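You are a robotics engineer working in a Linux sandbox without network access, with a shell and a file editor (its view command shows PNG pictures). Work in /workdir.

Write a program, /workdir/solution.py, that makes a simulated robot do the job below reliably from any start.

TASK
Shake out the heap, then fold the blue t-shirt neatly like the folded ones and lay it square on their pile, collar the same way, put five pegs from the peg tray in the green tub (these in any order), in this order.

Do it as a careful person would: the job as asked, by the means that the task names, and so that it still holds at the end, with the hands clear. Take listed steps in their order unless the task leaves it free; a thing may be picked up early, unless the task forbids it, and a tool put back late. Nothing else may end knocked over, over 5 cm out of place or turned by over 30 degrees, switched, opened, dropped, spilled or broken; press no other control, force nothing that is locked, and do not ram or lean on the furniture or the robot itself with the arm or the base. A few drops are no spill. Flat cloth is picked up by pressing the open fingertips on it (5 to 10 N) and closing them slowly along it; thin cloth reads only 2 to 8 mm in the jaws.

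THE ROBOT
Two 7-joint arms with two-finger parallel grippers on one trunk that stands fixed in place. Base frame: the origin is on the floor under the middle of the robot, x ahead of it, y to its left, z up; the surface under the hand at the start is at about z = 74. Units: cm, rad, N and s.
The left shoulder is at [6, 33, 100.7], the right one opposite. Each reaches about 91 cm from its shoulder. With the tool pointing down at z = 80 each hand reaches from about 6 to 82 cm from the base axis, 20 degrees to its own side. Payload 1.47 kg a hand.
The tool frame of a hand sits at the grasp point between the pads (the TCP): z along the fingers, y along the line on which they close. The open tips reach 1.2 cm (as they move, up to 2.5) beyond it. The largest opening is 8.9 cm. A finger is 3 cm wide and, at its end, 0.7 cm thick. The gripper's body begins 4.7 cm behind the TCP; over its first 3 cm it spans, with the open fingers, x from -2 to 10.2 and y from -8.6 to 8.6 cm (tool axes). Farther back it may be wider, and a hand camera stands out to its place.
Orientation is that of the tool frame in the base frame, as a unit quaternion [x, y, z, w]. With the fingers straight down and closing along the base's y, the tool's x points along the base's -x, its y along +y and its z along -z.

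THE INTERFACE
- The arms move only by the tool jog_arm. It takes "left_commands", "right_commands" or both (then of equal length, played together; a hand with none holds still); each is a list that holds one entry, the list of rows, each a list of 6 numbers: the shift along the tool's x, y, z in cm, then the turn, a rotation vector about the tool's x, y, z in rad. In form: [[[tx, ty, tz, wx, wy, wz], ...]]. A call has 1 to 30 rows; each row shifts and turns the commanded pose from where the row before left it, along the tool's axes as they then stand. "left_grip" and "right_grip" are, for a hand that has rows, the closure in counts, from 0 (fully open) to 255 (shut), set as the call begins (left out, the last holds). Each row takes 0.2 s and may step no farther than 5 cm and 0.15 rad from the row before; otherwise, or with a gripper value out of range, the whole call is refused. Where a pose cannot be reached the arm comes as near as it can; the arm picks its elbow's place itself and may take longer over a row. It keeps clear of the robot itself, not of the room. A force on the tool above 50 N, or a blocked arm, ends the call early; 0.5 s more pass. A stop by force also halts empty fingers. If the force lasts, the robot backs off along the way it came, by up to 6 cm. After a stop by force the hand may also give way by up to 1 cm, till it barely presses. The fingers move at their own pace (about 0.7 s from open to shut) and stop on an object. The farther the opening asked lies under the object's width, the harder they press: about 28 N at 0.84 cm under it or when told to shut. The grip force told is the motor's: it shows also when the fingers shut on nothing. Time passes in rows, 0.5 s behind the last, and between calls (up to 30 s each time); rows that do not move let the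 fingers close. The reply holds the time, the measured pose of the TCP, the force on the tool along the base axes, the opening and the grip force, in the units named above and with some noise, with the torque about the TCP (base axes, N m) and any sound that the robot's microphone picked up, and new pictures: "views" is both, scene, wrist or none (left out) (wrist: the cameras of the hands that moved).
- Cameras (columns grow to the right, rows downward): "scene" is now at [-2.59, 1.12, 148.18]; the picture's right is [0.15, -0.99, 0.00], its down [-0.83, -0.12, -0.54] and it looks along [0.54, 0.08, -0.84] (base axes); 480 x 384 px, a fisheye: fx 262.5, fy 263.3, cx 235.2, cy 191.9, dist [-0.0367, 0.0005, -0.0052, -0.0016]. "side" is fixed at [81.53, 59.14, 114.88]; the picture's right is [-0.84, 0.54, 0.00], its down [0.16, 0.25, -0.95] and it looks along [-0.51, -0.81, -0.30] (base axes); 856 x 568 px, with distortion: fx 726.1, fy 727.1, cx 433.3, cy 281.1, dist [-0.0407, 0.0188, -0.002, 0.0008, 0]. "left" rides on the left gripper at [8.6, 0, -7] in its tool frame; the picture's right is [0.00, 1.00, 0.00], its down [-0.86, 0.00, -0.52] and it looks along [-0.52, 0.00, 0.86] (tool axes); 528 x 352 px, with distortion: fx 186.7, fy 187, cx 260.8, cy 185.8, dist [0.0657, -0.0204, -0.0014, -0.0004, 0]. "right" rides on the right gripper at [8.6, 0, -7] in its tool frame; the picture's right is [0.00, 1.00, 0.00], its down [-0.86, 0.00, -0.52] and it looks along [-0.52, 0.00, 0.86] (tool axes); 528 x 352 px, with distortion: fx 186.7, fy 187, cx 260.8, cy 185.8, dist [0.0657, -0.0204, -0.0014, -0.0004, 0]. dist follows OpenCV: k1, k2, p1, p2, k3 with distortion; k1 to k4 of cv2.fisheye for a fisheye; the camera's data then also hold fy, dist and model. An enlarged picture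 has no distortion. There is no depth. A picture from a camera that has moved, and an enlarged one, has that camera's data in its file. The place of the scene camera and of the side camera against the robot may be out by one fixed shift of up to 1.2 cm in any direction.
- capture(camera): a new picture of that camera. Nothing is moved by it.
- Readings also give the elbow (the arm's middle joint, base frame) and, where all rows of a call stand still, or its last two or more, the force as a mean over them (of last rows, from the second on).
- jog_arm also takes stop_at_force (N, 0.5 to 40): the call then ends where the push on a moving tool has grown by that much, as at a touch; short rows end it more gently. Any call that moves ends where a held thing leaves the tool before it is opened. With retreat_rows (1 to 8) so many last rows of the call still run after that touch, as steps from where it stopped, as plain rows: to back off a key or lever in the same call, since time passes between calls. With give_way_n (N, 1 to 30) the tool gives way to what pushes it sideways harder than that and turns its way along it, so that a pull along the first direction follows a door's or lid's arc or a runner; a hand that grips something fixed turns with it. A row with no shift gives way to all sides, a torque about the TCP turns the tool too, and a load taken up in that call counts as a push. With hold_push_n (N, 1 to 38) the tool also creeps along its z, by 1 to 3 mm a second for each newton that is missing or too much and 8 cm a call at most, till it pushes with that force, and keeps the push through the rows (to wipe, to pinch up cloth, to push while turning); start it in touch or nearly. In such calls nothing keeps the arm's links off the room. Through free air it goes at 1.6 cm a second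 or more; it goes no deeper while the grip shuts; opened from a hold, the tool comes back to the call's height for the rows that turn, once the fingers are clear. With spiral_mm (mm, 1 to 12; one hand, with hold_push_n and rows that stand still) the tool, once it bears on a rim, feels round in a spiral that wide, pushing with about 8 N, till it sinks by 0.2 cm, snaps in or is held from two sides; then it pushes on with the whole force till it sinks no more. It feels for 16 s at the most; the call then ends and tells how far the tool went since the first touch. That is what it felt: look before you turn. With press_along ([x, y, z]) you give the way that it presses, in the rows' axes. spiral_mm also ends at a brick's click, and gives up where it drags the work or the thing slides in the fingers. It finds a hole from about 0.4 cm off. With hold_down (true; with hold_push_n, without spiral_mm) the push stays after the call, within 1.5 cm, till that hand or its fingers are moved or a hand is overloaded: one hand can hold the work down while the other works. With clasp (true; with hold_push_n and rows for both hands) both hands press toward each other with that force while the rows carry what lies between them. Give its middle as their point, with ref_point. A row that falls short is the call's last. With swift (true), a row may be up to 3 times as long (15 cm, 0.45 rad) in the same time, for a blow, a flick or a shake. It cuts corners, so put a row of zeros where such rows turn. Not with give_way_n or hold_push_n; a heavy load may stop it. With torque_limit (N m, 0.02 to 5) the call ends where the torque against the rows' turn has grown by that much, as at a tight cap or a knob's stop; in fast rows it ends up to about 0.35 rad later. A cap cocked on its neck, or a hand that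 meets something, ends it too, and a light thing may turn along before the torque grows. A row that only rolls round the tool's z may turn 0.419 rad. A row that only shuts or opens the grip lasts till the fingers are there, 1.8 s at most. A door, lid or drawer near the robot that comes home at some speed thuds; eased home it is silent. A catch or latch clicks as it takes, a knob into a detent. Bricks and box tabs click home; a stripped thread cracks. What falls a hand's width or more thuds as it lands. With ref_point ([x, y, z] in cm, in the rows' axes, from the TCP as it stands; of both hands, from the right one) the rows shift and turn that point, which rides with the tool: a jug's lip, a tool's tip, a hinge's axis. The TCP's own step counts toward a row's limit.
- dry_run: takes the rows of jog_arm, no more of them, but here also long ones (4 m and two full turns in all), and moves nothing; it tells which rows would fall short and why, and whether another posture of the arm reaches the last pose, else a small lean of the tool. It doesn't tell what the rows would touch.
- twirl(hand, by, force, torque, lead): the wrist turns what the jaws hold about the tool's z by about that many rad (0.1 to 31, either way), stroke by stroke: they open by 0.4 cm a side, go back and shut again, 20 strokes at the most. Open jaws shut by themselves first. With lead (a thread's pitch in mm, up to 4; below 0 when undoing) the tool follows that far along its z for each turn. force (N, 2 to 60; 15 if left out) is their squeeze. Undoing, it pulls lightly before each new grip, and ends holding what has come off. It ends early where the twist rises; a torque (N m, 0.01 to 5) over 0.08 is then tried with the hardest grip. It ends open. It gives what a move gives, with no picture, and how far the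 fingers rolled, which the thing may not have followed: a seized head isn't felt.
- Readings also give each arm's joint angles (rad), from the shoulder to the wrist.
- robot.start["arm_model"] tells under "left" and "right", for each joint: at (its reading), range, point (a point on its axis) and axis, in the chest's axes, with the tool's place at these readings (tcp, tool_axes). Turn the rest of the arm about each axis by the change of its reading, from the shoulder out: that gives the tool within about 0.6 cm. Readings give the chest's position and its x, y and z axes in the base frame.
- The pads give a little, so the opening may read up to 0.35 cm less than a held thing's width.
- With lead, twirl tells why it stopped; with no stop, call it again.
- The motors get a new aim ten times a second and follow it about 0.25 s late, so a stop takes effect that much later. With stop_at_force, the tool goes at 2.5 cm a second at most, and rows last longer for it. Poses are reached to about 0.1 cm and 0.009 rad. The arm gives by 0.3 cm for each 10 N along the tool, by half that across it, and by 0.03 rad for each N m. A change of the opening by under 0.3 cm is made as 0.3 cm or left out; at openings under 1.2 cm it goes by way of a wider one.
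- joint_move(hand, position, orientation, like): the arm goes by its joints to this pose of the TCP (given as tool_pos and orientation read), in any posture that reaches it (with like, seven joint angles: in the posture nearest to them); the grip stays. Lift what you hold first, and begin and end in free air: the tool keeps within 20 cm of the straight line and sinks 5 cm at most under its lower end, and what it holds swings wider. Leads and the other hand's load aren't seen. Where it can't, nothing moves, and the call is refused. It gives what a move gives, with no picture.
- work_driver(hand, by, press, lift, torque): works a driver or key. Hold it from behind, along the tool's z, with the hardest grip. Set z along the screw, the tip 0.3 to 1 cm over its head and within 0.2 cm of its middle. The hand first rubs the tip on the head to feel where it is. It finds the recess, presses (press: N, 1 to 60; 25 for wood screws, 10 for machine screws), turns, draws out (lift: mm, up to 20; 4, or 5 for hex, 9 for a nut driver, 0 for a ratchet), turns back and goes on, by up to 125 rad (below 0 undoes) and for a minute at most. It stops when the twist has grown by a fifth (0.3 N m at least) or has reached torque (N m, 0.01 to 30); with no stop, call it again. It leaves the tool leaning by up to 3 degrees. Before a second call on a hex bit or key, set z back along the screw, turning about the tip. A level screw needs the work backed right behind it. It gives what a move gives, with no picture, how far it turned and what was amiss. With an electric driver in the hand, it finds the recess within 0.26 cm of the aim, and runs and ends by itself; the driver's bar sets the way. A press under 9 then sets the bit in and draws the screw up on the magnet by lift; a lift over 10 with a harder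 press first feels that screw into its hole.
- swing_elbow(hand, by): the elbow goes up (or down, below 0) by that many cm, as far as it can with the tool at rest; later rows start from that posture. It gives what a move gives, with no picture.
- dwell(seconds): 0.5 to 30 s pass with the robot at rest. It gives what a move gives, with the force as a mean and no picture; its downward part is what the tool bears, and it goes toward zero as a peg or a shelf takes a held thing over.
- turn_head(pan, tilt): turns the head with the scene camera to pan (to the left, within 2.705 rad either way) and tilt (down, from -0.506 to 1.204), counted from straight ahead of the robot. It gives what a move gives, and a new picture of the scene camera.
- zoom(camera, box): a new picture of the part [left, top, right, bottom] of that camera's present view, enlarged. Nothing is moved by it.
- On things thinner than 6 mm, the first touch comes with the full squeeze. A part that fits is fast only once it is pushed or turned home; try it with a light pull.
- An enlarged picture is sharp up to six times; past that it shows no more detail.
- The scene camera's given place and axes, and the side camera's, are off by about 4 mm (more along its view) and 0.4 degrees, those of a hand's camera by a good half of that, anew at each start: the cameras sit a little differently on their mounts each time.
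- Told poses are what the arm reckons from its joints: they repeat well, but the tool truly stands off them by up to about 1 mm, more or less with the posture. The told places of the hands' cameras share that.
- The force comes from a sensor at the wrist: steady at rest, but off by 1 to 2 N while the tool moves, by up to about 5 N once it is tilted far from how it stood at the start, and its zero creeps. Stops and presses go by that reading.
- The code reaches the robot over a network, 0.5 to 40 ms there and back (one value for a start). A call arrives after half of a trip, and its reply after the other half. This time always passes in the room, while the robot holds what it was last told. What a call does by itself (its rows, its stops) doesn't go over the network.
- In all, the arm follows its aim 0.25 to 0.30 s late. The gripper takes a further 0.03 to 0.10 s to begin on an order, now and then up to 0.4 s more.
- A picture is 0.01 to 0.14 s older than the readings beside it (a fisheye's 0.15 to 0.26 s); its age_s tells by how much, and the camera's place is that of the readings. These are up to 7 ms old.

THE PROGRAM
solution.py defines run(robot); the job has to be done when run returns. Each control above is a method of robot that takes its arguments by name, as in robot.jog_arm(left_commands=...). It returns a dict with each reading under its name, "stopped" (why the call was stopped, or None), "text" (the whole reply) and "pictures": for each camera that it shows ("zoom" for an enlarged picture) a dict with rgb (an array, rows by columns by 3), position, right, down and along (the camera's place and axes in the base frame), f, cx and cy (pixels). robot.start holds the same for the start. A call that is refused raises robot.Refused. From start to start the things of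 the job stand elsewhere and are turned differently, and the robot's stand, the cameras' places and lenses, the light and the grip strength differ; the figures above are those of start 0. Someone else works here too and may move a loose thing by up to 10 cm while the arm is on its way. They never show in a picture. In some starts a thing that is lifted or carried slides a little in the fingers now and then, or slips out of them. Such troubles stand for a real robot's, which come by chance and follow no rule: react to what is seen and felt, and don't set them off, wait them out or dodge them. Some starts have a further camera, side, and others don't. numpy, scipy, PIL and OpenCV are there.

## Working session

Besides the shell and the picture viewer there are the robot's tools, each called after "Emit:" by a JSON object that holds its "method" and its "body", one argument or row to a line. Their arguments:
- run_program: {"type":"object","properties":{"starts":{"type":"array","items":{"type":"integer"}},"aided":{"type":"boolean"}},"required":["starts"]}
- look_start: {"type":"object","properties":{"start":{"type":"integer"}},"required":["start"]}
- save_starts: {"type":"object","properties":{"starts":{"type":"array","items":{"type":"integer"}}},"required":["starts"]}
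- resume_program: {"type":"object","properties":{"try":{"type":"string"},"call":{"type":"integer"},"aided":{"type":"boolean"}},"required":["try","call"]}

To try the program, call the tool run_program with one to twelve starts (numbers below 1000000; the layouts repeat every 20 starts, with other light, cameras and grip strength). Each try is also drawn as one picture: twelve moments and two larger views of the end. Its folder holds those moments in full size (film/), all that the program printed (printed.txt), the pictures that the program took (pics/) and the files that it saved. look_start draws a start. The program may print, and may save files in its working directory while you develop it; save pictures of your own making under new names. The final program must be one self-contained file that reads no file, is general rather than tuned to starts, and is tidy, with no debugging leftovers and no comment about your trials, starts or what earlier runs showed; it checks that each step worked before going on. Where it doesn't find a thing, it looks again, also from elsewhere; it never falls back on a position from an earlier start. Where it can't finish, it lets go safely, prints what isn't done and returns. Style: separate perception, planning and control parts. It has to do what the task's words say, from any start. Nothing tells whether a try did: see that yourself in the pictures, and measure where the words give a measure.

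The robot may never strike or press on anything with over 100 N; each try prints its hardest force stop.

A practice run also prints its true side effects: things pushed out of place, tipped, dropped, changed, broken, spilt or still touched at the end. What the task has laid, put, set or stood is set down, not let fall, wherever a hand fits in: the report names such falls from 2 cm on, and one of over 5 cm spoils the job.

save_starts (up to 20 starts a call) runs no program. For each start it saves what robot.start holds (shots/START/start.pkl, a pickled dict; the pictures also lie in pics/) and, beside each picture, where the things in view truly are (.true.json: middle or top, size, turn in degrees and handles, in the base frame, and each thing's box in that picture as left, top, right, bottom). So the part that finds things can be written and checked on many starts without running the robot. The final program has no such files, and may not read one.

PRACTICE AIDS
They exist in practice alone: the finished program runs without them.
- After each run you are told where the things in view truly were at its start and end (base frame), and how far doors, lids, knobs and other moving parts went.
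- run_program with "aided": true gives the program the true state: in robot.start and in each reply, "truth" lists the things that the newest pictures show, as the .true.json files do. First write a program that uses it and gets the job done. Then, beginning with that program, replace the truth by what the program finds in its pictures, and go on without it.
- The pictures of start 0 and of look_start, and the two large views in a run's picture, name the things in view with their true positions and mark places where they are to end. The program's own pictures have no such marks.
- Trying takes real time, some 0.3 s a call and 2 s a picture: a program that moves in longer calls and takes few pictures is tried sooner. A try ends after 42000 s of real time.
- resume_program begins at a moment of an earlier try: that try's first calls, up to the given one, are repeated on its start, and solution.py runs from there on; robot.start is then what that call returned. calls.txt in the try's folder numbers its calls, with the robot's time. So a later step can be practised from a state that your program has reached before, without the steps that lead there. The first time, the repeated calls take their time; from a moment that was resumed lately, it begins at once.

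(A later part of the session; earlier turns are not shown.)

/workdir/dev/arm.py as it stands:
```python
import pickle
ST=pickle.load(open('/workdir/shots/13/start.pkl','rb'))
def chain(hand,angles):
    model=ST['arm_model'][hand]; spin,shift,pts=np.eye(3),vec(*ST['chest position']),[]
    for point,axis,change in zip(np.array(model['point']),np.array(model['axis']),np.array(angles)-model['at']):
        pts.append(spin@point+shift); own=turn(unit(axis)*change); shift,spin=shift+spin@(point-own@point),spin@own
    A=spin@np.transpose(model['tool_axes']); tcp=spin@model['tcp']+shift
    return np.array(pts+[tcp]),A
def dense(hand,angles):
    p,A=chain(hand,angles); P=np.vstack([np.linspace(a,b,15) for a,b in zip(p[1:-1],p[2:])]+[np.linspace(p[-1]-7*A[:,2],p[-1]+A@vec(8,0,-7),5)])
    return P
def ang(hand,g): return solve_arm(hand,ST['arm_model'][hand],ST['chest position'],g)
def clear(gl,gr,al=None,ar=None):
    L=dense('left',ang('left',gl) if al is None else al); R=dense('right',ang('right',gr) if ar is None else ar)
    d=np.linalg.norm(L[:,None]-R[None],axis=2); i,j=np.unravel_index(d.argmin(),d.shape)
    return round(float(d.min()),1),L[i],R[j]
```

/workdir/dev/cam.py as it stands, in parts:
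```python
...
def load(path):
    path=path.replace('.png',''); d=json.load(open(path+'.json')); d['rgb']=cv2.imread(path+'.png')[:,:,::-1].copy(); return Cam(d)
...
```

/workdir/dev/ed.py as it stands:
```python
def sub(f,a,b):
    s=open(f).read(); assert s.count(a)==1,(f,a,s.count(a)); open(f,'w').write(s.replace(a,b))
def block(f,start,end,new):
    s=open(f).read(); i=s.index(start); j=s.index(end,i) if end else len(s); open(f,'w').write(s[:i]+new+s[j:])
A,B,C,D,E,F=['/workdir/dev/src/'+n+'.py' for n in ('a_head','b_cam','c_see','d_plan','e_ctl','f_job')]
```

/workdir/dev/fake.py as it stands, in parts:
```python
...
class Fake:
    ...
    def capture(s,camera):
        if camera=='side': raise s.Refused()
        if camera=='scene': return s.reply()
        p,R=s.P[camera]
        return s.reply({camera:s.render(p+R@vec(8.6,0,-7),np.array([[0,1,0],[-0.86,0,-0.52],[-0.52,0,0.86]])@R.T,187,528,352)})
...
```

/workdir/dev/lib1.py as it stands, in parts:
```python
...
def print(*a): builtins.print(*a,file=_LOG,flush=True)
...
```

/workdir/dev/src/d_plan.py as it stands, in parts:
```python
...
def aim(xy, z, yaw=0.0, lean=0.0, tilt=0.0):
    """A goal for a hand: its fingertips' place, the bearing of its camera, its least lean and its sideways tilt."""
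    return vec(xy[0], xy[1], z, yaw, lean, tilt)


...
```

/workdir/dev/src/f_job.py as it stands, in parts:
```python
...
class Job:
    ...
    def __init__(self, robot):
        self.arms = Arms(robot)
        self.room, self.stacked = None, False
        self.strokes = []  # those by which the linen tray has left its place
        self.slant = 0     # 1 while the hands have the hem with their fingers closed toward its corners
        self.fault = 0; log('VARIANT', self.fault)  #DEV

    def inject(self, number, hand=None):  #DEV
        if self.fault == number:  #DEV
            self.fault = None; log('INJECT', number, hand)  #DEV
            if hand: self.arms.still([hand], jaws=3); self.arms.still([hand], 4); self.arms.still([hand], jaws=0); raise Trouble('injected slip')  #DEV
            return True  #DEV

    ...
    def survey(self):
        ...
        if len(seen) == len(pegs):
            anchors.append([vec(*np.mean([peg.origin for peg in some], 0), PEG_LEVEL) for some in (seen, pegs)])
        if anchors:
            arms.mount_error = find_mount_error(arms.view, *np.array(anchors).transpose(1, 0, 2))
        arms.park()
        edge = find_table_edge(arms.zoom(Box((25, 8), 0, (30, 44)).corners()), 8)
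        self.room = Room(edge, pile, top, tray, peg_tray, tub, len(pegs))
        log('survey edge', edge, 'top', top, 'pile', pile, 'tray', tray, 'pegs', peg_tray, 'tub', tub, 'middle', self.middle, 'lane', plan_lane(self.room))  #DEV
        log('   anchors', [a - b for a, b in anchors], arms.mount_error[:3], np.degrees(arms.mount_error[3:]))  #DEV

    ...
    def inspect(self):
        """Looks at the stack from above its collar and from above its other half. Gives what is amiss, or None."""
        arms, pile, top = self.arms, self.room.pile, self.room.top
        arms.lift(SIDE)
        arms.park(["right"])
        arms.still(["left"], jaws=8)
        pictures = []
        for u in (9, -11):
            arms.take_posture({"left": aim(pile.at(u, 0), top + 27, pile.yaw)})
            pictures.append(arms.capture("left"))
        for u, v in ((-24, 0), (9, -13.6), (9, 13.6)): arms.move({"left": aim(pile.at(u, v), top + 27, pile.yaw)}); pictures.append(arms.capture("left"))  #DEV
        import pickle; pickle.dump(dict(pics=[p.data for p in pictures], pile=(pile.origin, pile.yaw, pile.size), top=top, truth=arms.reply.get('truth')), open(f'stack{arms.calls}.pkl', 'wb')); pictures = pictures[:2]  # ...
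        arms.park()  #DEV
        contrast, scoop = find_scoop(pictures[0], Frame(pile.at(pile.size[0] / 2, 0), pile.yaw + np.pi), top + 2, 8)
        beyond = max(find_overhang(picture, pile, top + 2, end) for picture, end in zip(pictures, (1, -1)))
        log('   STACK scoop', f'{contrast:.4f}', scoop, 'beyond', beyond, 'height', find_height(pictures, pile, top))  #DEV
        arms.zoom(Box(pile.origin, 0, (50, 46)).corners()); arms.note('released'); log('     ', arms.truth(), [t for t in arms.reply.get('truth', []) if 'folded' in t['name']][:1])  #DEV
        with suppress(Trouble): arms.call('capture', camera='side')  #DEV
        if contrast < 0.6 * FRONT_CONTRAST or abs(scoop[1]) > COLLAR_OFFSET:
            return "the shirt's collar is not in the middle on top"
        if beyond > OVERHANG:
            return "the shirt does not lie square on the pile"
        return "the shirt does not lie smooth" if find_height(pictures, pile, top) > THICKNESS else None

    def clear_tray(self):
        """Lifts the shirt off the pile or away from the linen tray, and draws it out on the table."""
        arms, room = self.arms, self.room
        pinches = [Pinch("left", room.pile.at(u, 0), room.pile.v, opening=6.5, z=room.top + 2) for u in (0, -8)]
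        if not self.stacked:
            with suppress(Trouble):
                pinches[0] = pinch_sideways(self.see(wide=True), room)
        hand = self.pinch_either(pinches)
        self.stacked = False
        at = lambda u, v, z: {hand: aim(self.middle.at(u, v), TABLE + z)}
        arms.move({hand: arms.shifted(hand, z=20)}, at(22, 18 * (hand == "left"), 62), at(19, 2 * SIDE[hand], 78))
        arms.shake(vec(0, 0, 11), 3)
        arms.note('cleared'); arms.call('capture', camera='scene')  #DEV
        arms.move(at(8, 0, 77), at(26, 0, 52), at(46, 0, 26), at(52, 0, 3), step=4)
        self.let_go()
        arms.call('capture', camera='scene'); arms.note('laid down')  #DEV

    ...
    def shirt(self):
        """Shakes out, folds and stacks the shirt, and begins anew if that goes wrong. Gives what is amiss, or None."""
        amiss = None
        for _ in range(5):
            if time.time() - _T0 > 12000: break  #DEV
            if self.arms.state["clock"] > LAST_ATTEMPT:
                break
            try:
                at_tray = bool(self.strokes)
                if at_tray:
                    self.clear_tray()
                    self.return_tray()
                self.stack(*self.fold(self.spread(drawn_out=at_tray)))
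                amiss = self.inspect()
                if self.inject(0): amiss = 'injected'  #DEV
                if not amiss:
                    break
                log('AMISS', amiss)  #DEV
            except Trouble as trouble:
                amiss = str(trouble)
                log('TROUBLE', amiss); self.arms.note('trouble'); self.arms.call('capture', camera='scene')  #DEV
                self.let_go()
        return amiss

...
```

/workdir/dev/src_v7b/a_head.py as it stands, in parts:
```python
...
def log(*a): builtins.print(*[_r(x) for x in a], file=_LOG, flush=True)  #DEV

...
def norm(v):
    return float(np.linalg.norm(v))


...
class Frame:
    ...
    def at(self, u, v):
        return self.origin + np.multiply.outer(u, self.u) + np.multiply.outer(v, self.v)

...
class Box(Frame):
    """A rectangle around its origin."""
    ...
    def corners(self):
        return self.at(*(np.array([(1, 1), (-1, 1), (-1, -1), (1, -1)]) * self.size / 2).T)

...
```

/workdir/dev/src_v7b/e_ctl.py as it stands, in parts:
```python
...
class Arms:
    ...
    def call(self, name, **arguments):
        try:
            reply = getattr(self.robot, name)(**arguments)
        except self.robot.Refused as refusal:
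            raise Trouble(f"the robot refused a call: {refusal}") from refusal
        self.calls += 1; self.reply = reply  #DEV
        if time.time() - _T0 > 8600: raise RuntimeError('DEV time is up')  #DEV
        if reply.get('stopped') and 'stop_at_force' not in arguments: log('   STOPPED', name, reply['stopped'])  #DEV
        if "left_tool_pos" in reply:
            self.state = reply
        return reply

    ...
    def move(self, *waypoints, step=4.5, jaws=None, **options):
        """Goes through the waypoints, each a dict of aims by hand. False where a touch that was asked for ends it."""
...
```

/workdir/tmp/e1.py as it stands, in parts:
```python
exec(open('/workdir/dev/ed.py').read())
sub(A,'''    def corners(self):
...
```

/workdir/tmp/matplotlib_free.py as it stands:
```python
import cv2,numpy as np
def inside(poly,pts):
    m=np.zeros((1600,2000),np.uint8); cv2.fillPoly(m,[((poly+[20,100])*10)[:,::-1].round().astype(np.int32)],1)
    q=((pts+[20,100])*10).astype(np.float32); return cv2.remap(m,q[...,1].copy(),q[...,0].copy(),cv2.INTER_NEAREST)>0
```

View /workdir/tmp/a.png

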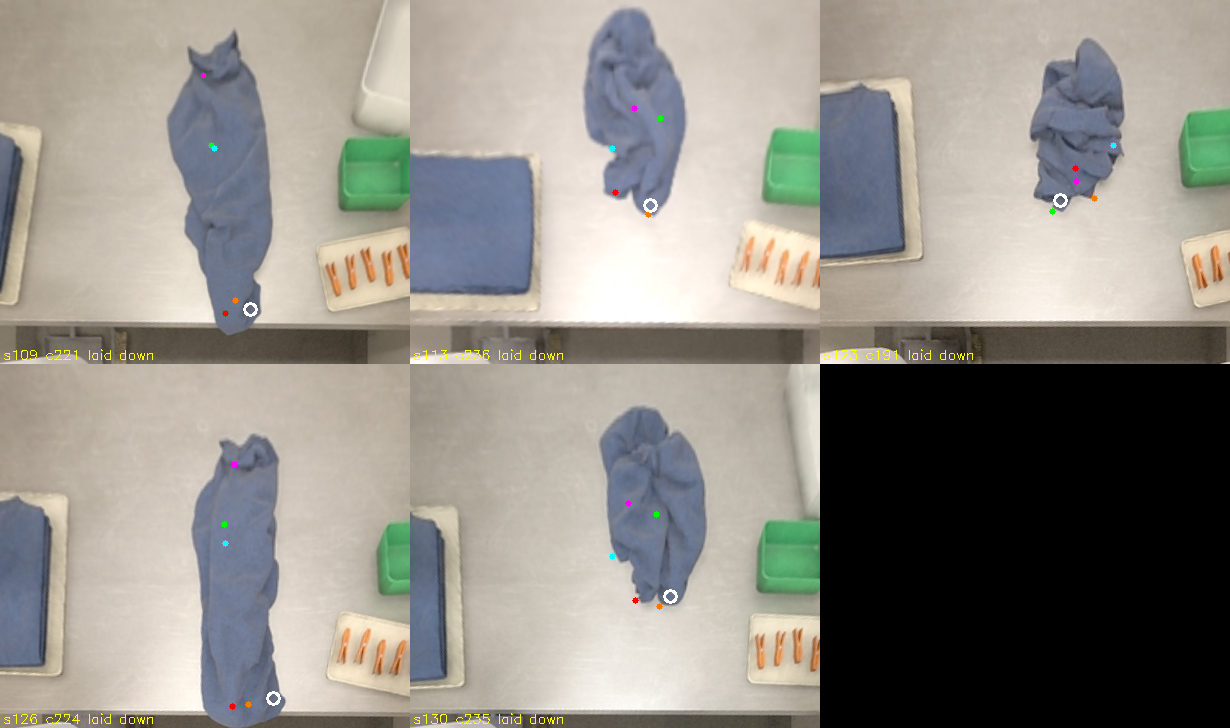

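```bash
cd /workdir; python3 - <<'E'
import pickle
for k in (14,2,7,16,5,4,9,12,15,3,8,19):
    print(k,pickle.load(open(f'/workdir/shots/{k}/start.pkl','rb'))['left_tool_pos'])
E
head -3 runs/042_start134/printed.txt; sed -n 80,120p dev/fake.py; cat tmp/fake_final.py; cat dev/build.sh
```

```text
14 [38.51, 7.01, 107.53]
2 [52.83, 7.78, 112.03]
7 [38.95, -4.03, 108.89]
16 [45.96, -4.89, 99.53]
5 [46.09, -3.82, 99.48]
4 [45.91, 5.63, 99.53]
9 [45.9, 5.67, 99.5]
12 [46.07, 3.24, 99.51]
15 [46.17, 3.87, 99.55]
3 [45.55, -8.01, 104.39]
8 [46.3, 0.04, 110.91]
19 [46.21, -0.2, 107.8]
Traceback (most recent call last):
exec(open('/workdir/dev/arm.py').read())
_move=Arms.move
def _checked(self,*W,**k):
    for w in W:
        for h,g in w.items():
            a=ang(h,g); p,A=chain(h,a); pos,ax=tool_pose(h,g); R=np.array(ST['arm_model'][h]['range']); m=np.minimum(a-R[:,0],R[:,1]-a)
            if norm(p[-1]-pos)>0.3 or m.min()<0.15: print('   FAKE tight',h,g,round(norm(p[-1]-pos),1),'j',np.argmin(m)+1,round(m.min(),2))
    now=dict(self.aims); worst=(99,)
    for w in W:
        for t in (.34,.67,1):
            g={h:now[h]+(w.get(h,now[h])-now[h])*t for h in SIDE}; c=clear(g['left'],g['right'])
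            if c[0]<worst[0]: worst=c+(g,)
        now=g
    if worst[0]<13: print('   FAKE close',worst)
    return _move(self,*W,**k)
if os.environ.get('CHECK'): Arms.move=_checked
_links=Arms.links
def _l(self):
    for h in SIDE: self.state[h+'_elbow']=chain(h,ang(h,self.aims[h]))[0][3]
    return _links(self)
Arms.links=_l
F=Fake(13)
if 'swap' in sys.argv:
    _c=[0.04]
    def find_scoop(*a): return (_c.pop() if _c else 0.04 if a[3]>3 else 0.0),vec(8,0)
else:
    def find_scoop(*a): return (0.04 if a[3]>3 else 0.0),vec(8,0)
import json
# kinematic fake robot with painted pictures: only to catch typos / logic slips
import sys,pickle,os,inspect
os.chdir('/workdir/tmp'); sys.path.append('/workdir/tmp')
exec(open('/workdir/solution.py').read())
from matplotlib_free import inside
HP=[(1.8, 0), (1.4, 4.5), (-0.3, 7.1), (2.0, 8.6), (6.3, 21), (14,29), (26, 26.7), (26.5, 23.3),(68, 23.3)]
PATTERN=resample(np.array([(u, -v) for u, v in HP] + HP[:0:-1]), 0.7)
class Fake:
    class Refused(Exception): pass
    def __init__(s,n):
        s.start=pickle.load(open(f'/workdir/shots/{n}/start.pkl','rb')); s.st={k:v for k,v in s.start.items() if k not in('pictures','truth')}
        s.P={h:[vec(*s.st[h+'_tool_pos']),Rotation.from_quat(s.st[h+'_orientation']).as_matrix()] for h in SIDE}
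        s.pile=Box((52,60),0.05,(34,27)); s.tray=Box((52,60),0.05,(39,34)); s.pt=Box((38,-28),0.1,(15,21)); s.tub=Box((56,-26),0.1,(12,15))
        s.pegs=[Box(s.pt.at(0,8-4*i),0.1,(7.4,1.6)) for i in range(5)]
        s.cloth=Box((50,5),0.3,(26,22)).corners(); s.rows=0; s.lays=0; s.shirt=None; s.stacked=False
    def stack(s): return [f.function for f in inspect.stack()]
    def reply(s,pics={},stopped=None):
        for h in SIDE:
            s.st[h+'_tool_pos']=s.P[h][0].tolist(); s.st[h+'_orientation']=Rotation.from_matrix(s.P[h][1]).as_quat().tolist()
            s.st[h+'_elbow']=[5,45*SIDE[h],125]
        sp=norm(s.tip('left')-s.tip('right')); ac=unit(s.tip('left')-s.tip('right')); S=s.stack()
        lim=43.5 if 'hang_by_hem' in S else 64 if 'stretch' in S else 60 if 'shake_open' in S else 41
        f=max(0,sp-lim)*0.8; s.st['left_force']=(-ac*f).tolist(); s.st['right_force']=(ac*f).tolist()
        s.st['clock']=round(s.st['clock'],1)
        return dict(s.st,pictures=pics,stopped=stopped,text='')
    def tip(s,h): return s.P[h][0]+TIP*s.P[h][1][:,2]
    def jog_arm(s,**a):
        S=s.stack(); stopped=None; n=set()
        assert set(a)<= {'left_commands','right_commands','left_grip','right_grip','stop_at_force','hold_push_n','press_along','swift','views'},a
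        json.dumps(a)
        for h in SIDE:
            if h+'_grip' in a:
                assert h+'_commands' in a,('grip without rows',h); g=a[h+'_grip']; assert 0<=g<=255
                o=float(np.interp(g,[0,100,120,140,245,255],[8.87,5.4,4.75,4,0.1,0]))
                if o<1:
                    o=1.56 if 'move_peg' in S else 0.5 if 'slide_tray' in S else 0 if 'survey' in S else 0.5
                    if 'move_peg' in S: s.pegs.sort(key=lambda p:norm(p.origin-s.tip(h)[:2])); print('   FAKE peg off',s.pegs[0].local(s.tip(h)[:2])); s.pegs.pop(0)
                s.st[h+'_opening']=o
            if h+'_commands' in a:
                rows=a[h+'_commands'][0]; n.add(len(rows)); assert 1<=len(rows)<=30
                for r in rows:
                    k=3 if a.get('swift') else 1
                    assert norm(r[:3])<=5*k and norm(r[3:])<=0.15*k,r
                    H=lambda: Frame(s.tip(h)[:2],bearing(s.P[h][1][:2,0])); h0=H(); d=s.P[h][1]@vec(*r[:3]); s.P[h][0]=s.P[h][0]+d; s.P[h][1]=s.P[h][1]@turn(r[3:]); h1=H()
                    if 'slide_tray' in S and s.st[h+'_opening']<1: s.tray,s.pile=[Box(h1.at(*h0.local(b.origin)),b.yaw+wrap(h1.yaw-h0.yaw),b.size) for b in (s.tray,s.pile)]
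                    if 'survey' in S and s.tip(h)[2]<78.4: s.P[h][0][2]+=78.4-s.tip(h)[2]; stopped='force'; break
        assert len(n)==1; s.st['clock']+=0.2*n.pop()+0.5
        return s.reply(stopped=stopped)
    def joint_move(s,hand,position,orientation,like):
        s.P[hand]=[vec(*position),Rotation.from_quat(orientation).as_matrix()]; s.st[hand+'_joint angles']=like; s.st['clock']+=2.5
        return s.reply()
    def script(s):
        S=s.stack(); mid=(s.tip('left')+s.tip('right'))[:2]/2
        if 'take_ends' in S and s.st['clock']>45: s.cloth=Box((50,8),0.1,(44,16)).corners()
        elif 'take_hem' in S:
            s.lays+=1
            s.cloth=Frame((104,10),np.pi).at(*PATTERN.T)
            if 'corner' in sys.argv: s.cloth=np.array([(78,30),(78,-10),(38,-6),(60,10.)])
            elif s.lays<2: s.cloth=np.array([(78,30),(78,-10),(55,-12),(38,0.),(42,24)])
        elif 'change_hands' in S: s.cloth=Frame((52.8,59),-QUARTER).at(*PATTERN.T)
        elif 'spread' in S and 'take_ends' not in S:
            yaw=wrap(bearing(s.tip('left')-s.tip('right'))-QUARTER); s.shirt=Frame(mid-52*heading(yaw),yaw); s.cloth=s.shirt.at(*PATTERN.T)
        elif 'follow' in S or 'see_folded' in S or 'see_packet' in S:
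            if 'slide_right' in S: s.shirt=Frame((s.shirt.origin[0],s.tip('right')[1]+18.7),0.02)
            p=PATTERN.copy(); s.n=getattr(s,'n',0)+1; p[:,0]=np.minimum(p[:,0],{1:38,2:33.5}.get(s.n,35.1))
            if 'turn_over' in S and 'fold_right' in S: s.folds=1
            k=2 if 'see_packet' in S else getattr(s,'folds',0)
            if k>0: p[:,1]=np.maximum(p[:,1],-10.0)
            if k>1: p[:,1]=np.minimum(p[:,1],13.3)
            s.cloth=s.shirt.at(*p.T)
        elif 'inspect' in S: s.cloth=None
        if 'see_packet' in S: s.n=5
    def render(s,place,axes,f,w,h):
        s.script()
        X,Y=np.meshgrid(np.arange(w)-w/2,np.arange(h)-h/2); D=np.stack([X/f,Y/f,np.ones_like(X)],-1)@axes
        at=lambda z:(place+D*((z-place[2])/np.minimum(D[...,2:],-1e-3)))[...,:2]
        im=np.full((h,w,3),(200,200,200),np.uint8); im[at(74)[...,0]<24]=(90,90,90)
        for b,z,c in [(s.tray,75.2,(205,200,170)),(s.pt,75.2,(205,200,170))]: im[b.gap(at(z))<0]=c
        if s.cloth is not None: im[inside(s.cloth,at(74.6))]=(50,80,150)
        for b,z,c in [(s.pile,78.1,(50,80,150)),(s.tub,80,(60,150,70))]+[(p,75.8,(220,120,40)) for p in s.pegs]: im[b.gap(at(z))<0]=c
        return dict(rgb=im,position=place.tolist(),right=axes[0].tolist(),down=axes[1].tolist(),along=axes[2].tolist(),f=f,cx=w/2,cy=h/2)
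    def head(s):
        return vec(-2.6,1.1,148.2),(turn([0,0,0.15])@turn([0,0.8,0])@np.array([[0,-1,0],[0,0,-1],[1,0,0.]]).T).T
    def turn_head(s,pan,tilt): return s.reply({'scene':s.render(*s.head(),150,480,384)})
    def zoom(s,camera,box):
        assert box[2]>box[0] and box[3]>box[1]; p,A=s.head()
        d=unit(vec(((box[0]+box[2])/2-240)/150,((box[1]+box[3])/2-192)/150,1)@A); r=unit(np.cross(d,[0,0,1]))
        return s.reply({'zoom':s.render(p,np.array([r,np.cross(d,r),d]),150*560/max(box[2]-box[0],box[3]-box[1]),640,560)})
    def capture(s,camera):
        if camera=='side': raise s.Refused()
        if camera=='scene': return s.reply()
        p,R=s.P[camera]
        return s.reply({camera:s.render(p+R@vec(8.6,0,-7),np.array([[0,1,0],[-0.86,0,-0.52],[-0.52,0,0.86]])@R.T,187,528,352)})
exec(open('/workdir/dev/arm.py').read())
_move=Arms.move
def _checked(self,*W,**k):
    for w in W:
        for h,g in w.items():
            a=ang(h,g); p,A=chain(h,a); pos,ax=tool_pose(h,g); R=np.array(ST['arm_model'][h]['range']); m=np.minimum(a-R[:,0],R[:,1]-a)
            if norm(p[-1]-pos)>0.3 or m.min()<0.15: print('   FAKE tight',h,g,round(norm(p[-1]-pos),1),'j',np.argmin(m)+1,round(m.min(),2))
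    now=dict(self.aims); worst=(99,)
    for w in W:
        for t in (.34,.67,1):
            g={h:now[h]+(w.get(h,now[h])-now[h])*t for h in SIDE}; c=clear(g['left'],g['right'])
            if c[0]<worst[0]: worst=c+(g,)
        now=g
    if worst[0]<13: print('   FAKE close',worst)
    return _move(self,*W,**k)
if os.environ.get('CHECK'): Arms.move=_checked
_links=Arms.links
def _l(self):
    for h in SIDE: self.state[h+'_elbow']=chain(h,ang(h,self.aims[h]))[0][3]
    return _links(self)
Arms.links=_l
F=Fake(13)
if 'swap' in sys.argv:
    _c=[0.04]
    def find_scoop(*a): return (_c.pop() if _c else 0.04 if a[3]>3 else 0.0),vec(8,0)
else:
    def find_scoop(*a): return (0.04 if a[3]>3 else 0.0),vec(8,0)
def find_height(*a): return 3.0
run(F); print('rows',F.st['clock'],'tray',F.tray)
#!/bin/bash
cd /workdir; cat dev/src/{a_head,b_cam,c_see,d_plan,e_ctl,f_job}.py > solution.py; python3 -m py_compile solution.py && echo built; date
```

```bash
cd /workdir; python3 - <<'E'
exec(open('/workdir/dev/ed.py').read())
sub(F,'for u in (0, -8)]','for u in (-8, 0)]')
sub(F,'arms.move(at(8, 0, 77), at(26, 0, 52), at(46, 0, 26), at(52, 0, 3), step=4)','arms.move(at(12, 0, 77), at(28, 0, 52), at(48, 0, 26), at(54, 0, 3), step=4)')
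sub(F,"        self.fault = 0; log('VARIANT', self.fault)  #DEV\n","        self.fault = None  #DEV\n")
sub(F,"        log('   anchors',","        self.fault = next((f for p, f in (((50.8, 62.8, 38.3, -28.7), 0), ((50.4, 54.5, 39.1, -29.9), 4), ((47.6, 54.9, 33.7, -31.2), 4), ((61.3, 62.4, 35.8, -36.1), 6), ((50.1, 62.1, 33.8, -27), 6), ((43.7, 57.8, 34.6, -32.8), 5)) if norm(np.r_[pile.origin, peg_tray.origin] - p) < 1.5), globals().get('FORCED')); log('VARIANT', self.fault)  #DEV\n        log('   anchors',")
sub(F,"                at_tray = bool(self.strokes)\n","                at_tray = bool(self.strokes)\n                if self.inject(6): at_tray = True  #DEV\n")
sub(F,"            if time.time() - _T0 > 12000: break  #DEV\n","")
sub(F,"""        for u, v in ((-24, 0), (9, -13.6), (9, 13.6)): arms.move({"left": aim(pile.at(u, v), top + 27, pile.yaw)}); pictures.append(arms.capture("left"))  #DEV\n""","")
sub(E,'_T0 > 8600','_T0 > 12000')
for f in ('dev/fake.py','tmp/fake_final.py'):
    s=open(f).read()
    s=s.replace("if 'take_ends' in S and s.st['clock']>45:","if 'spread' in S and 'take_hem' not in S and 'change_hands' not in S and s.st['left_opening']>1: s.cloth=Box((50,5),0.3,(26,22)).corners(); s.lays=0; s.n=0; s.folds=0\n        elif 'take_far_end' in S:").replace("elif 'spread' in S and 'take_ends' not in S:","elif 'spread' in S:")
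    s=s.replace("F=Fake(13)\n","F=Fake(13); FORCED=int(os.environ['V']) if 'V' in os.environ else None\n")
    open(f,'w').write(s)
E
bash dev/build.sh; cd tmp; for v in 9 0 4 5 6; do echo "== $v"; V=$v python3 /workdir/dev/fake.py 2>&1 | grep -E "Trace|Error|TROUBLE|AMISS|TANGLED|next|rows|Not done|INJECT" | cut -c1-150; done; echo corner; python3 /workdir/dev/fake.py corner 2>&1 | grep -E "Trace|Error|TROUBLE|AMISS|TANGLED|next|rows|Not done|INJECT" | cut -c1-150 | head -14
```

```text
built
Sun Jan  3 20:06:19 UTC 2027
== 9
   next left keeper None
rows 432.6 tray <[52.  59.9] 2.9 [39. 34.]>
== 0
   next left keeper None
INJECT 0 None
AMISS injected
   next left keeper None
rows 806.7 tray <[52.  59.8] 2.9 [39. 34.]>
== 4
   next left keeper None
INJECT 4 None
   TANGLED
rows 486.1 tray <[52.  59.9] 2.9 [39. 34.]>
== 5
   next left keeper None
INJECT 5 None
TROUBLE the shirt did not come to lie flat
   next left keeper None
rows 560.3 tray <[52.  59.9] 2.9 [39. 34.]>
== 6
INJECT 6 None
   next left keeper None
rows 459.4 tray <[52.  59.9] 2.9 [39. 34.]>
corner
   next left keeper None
   TANGLED
   next right keeper None
   TANGLED
   next left keeper None
   TANGLED
   next right keeper None
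   TANGLED
TROUBLE the shirt's hem did not come out
   next left keeper None
   TANGLED
   next right keeper None
   TANGLED
   next left keeper None
```

```bash
cd /workdir; cp -r dev/src dev/src_v8
```

```text
(no output)
```

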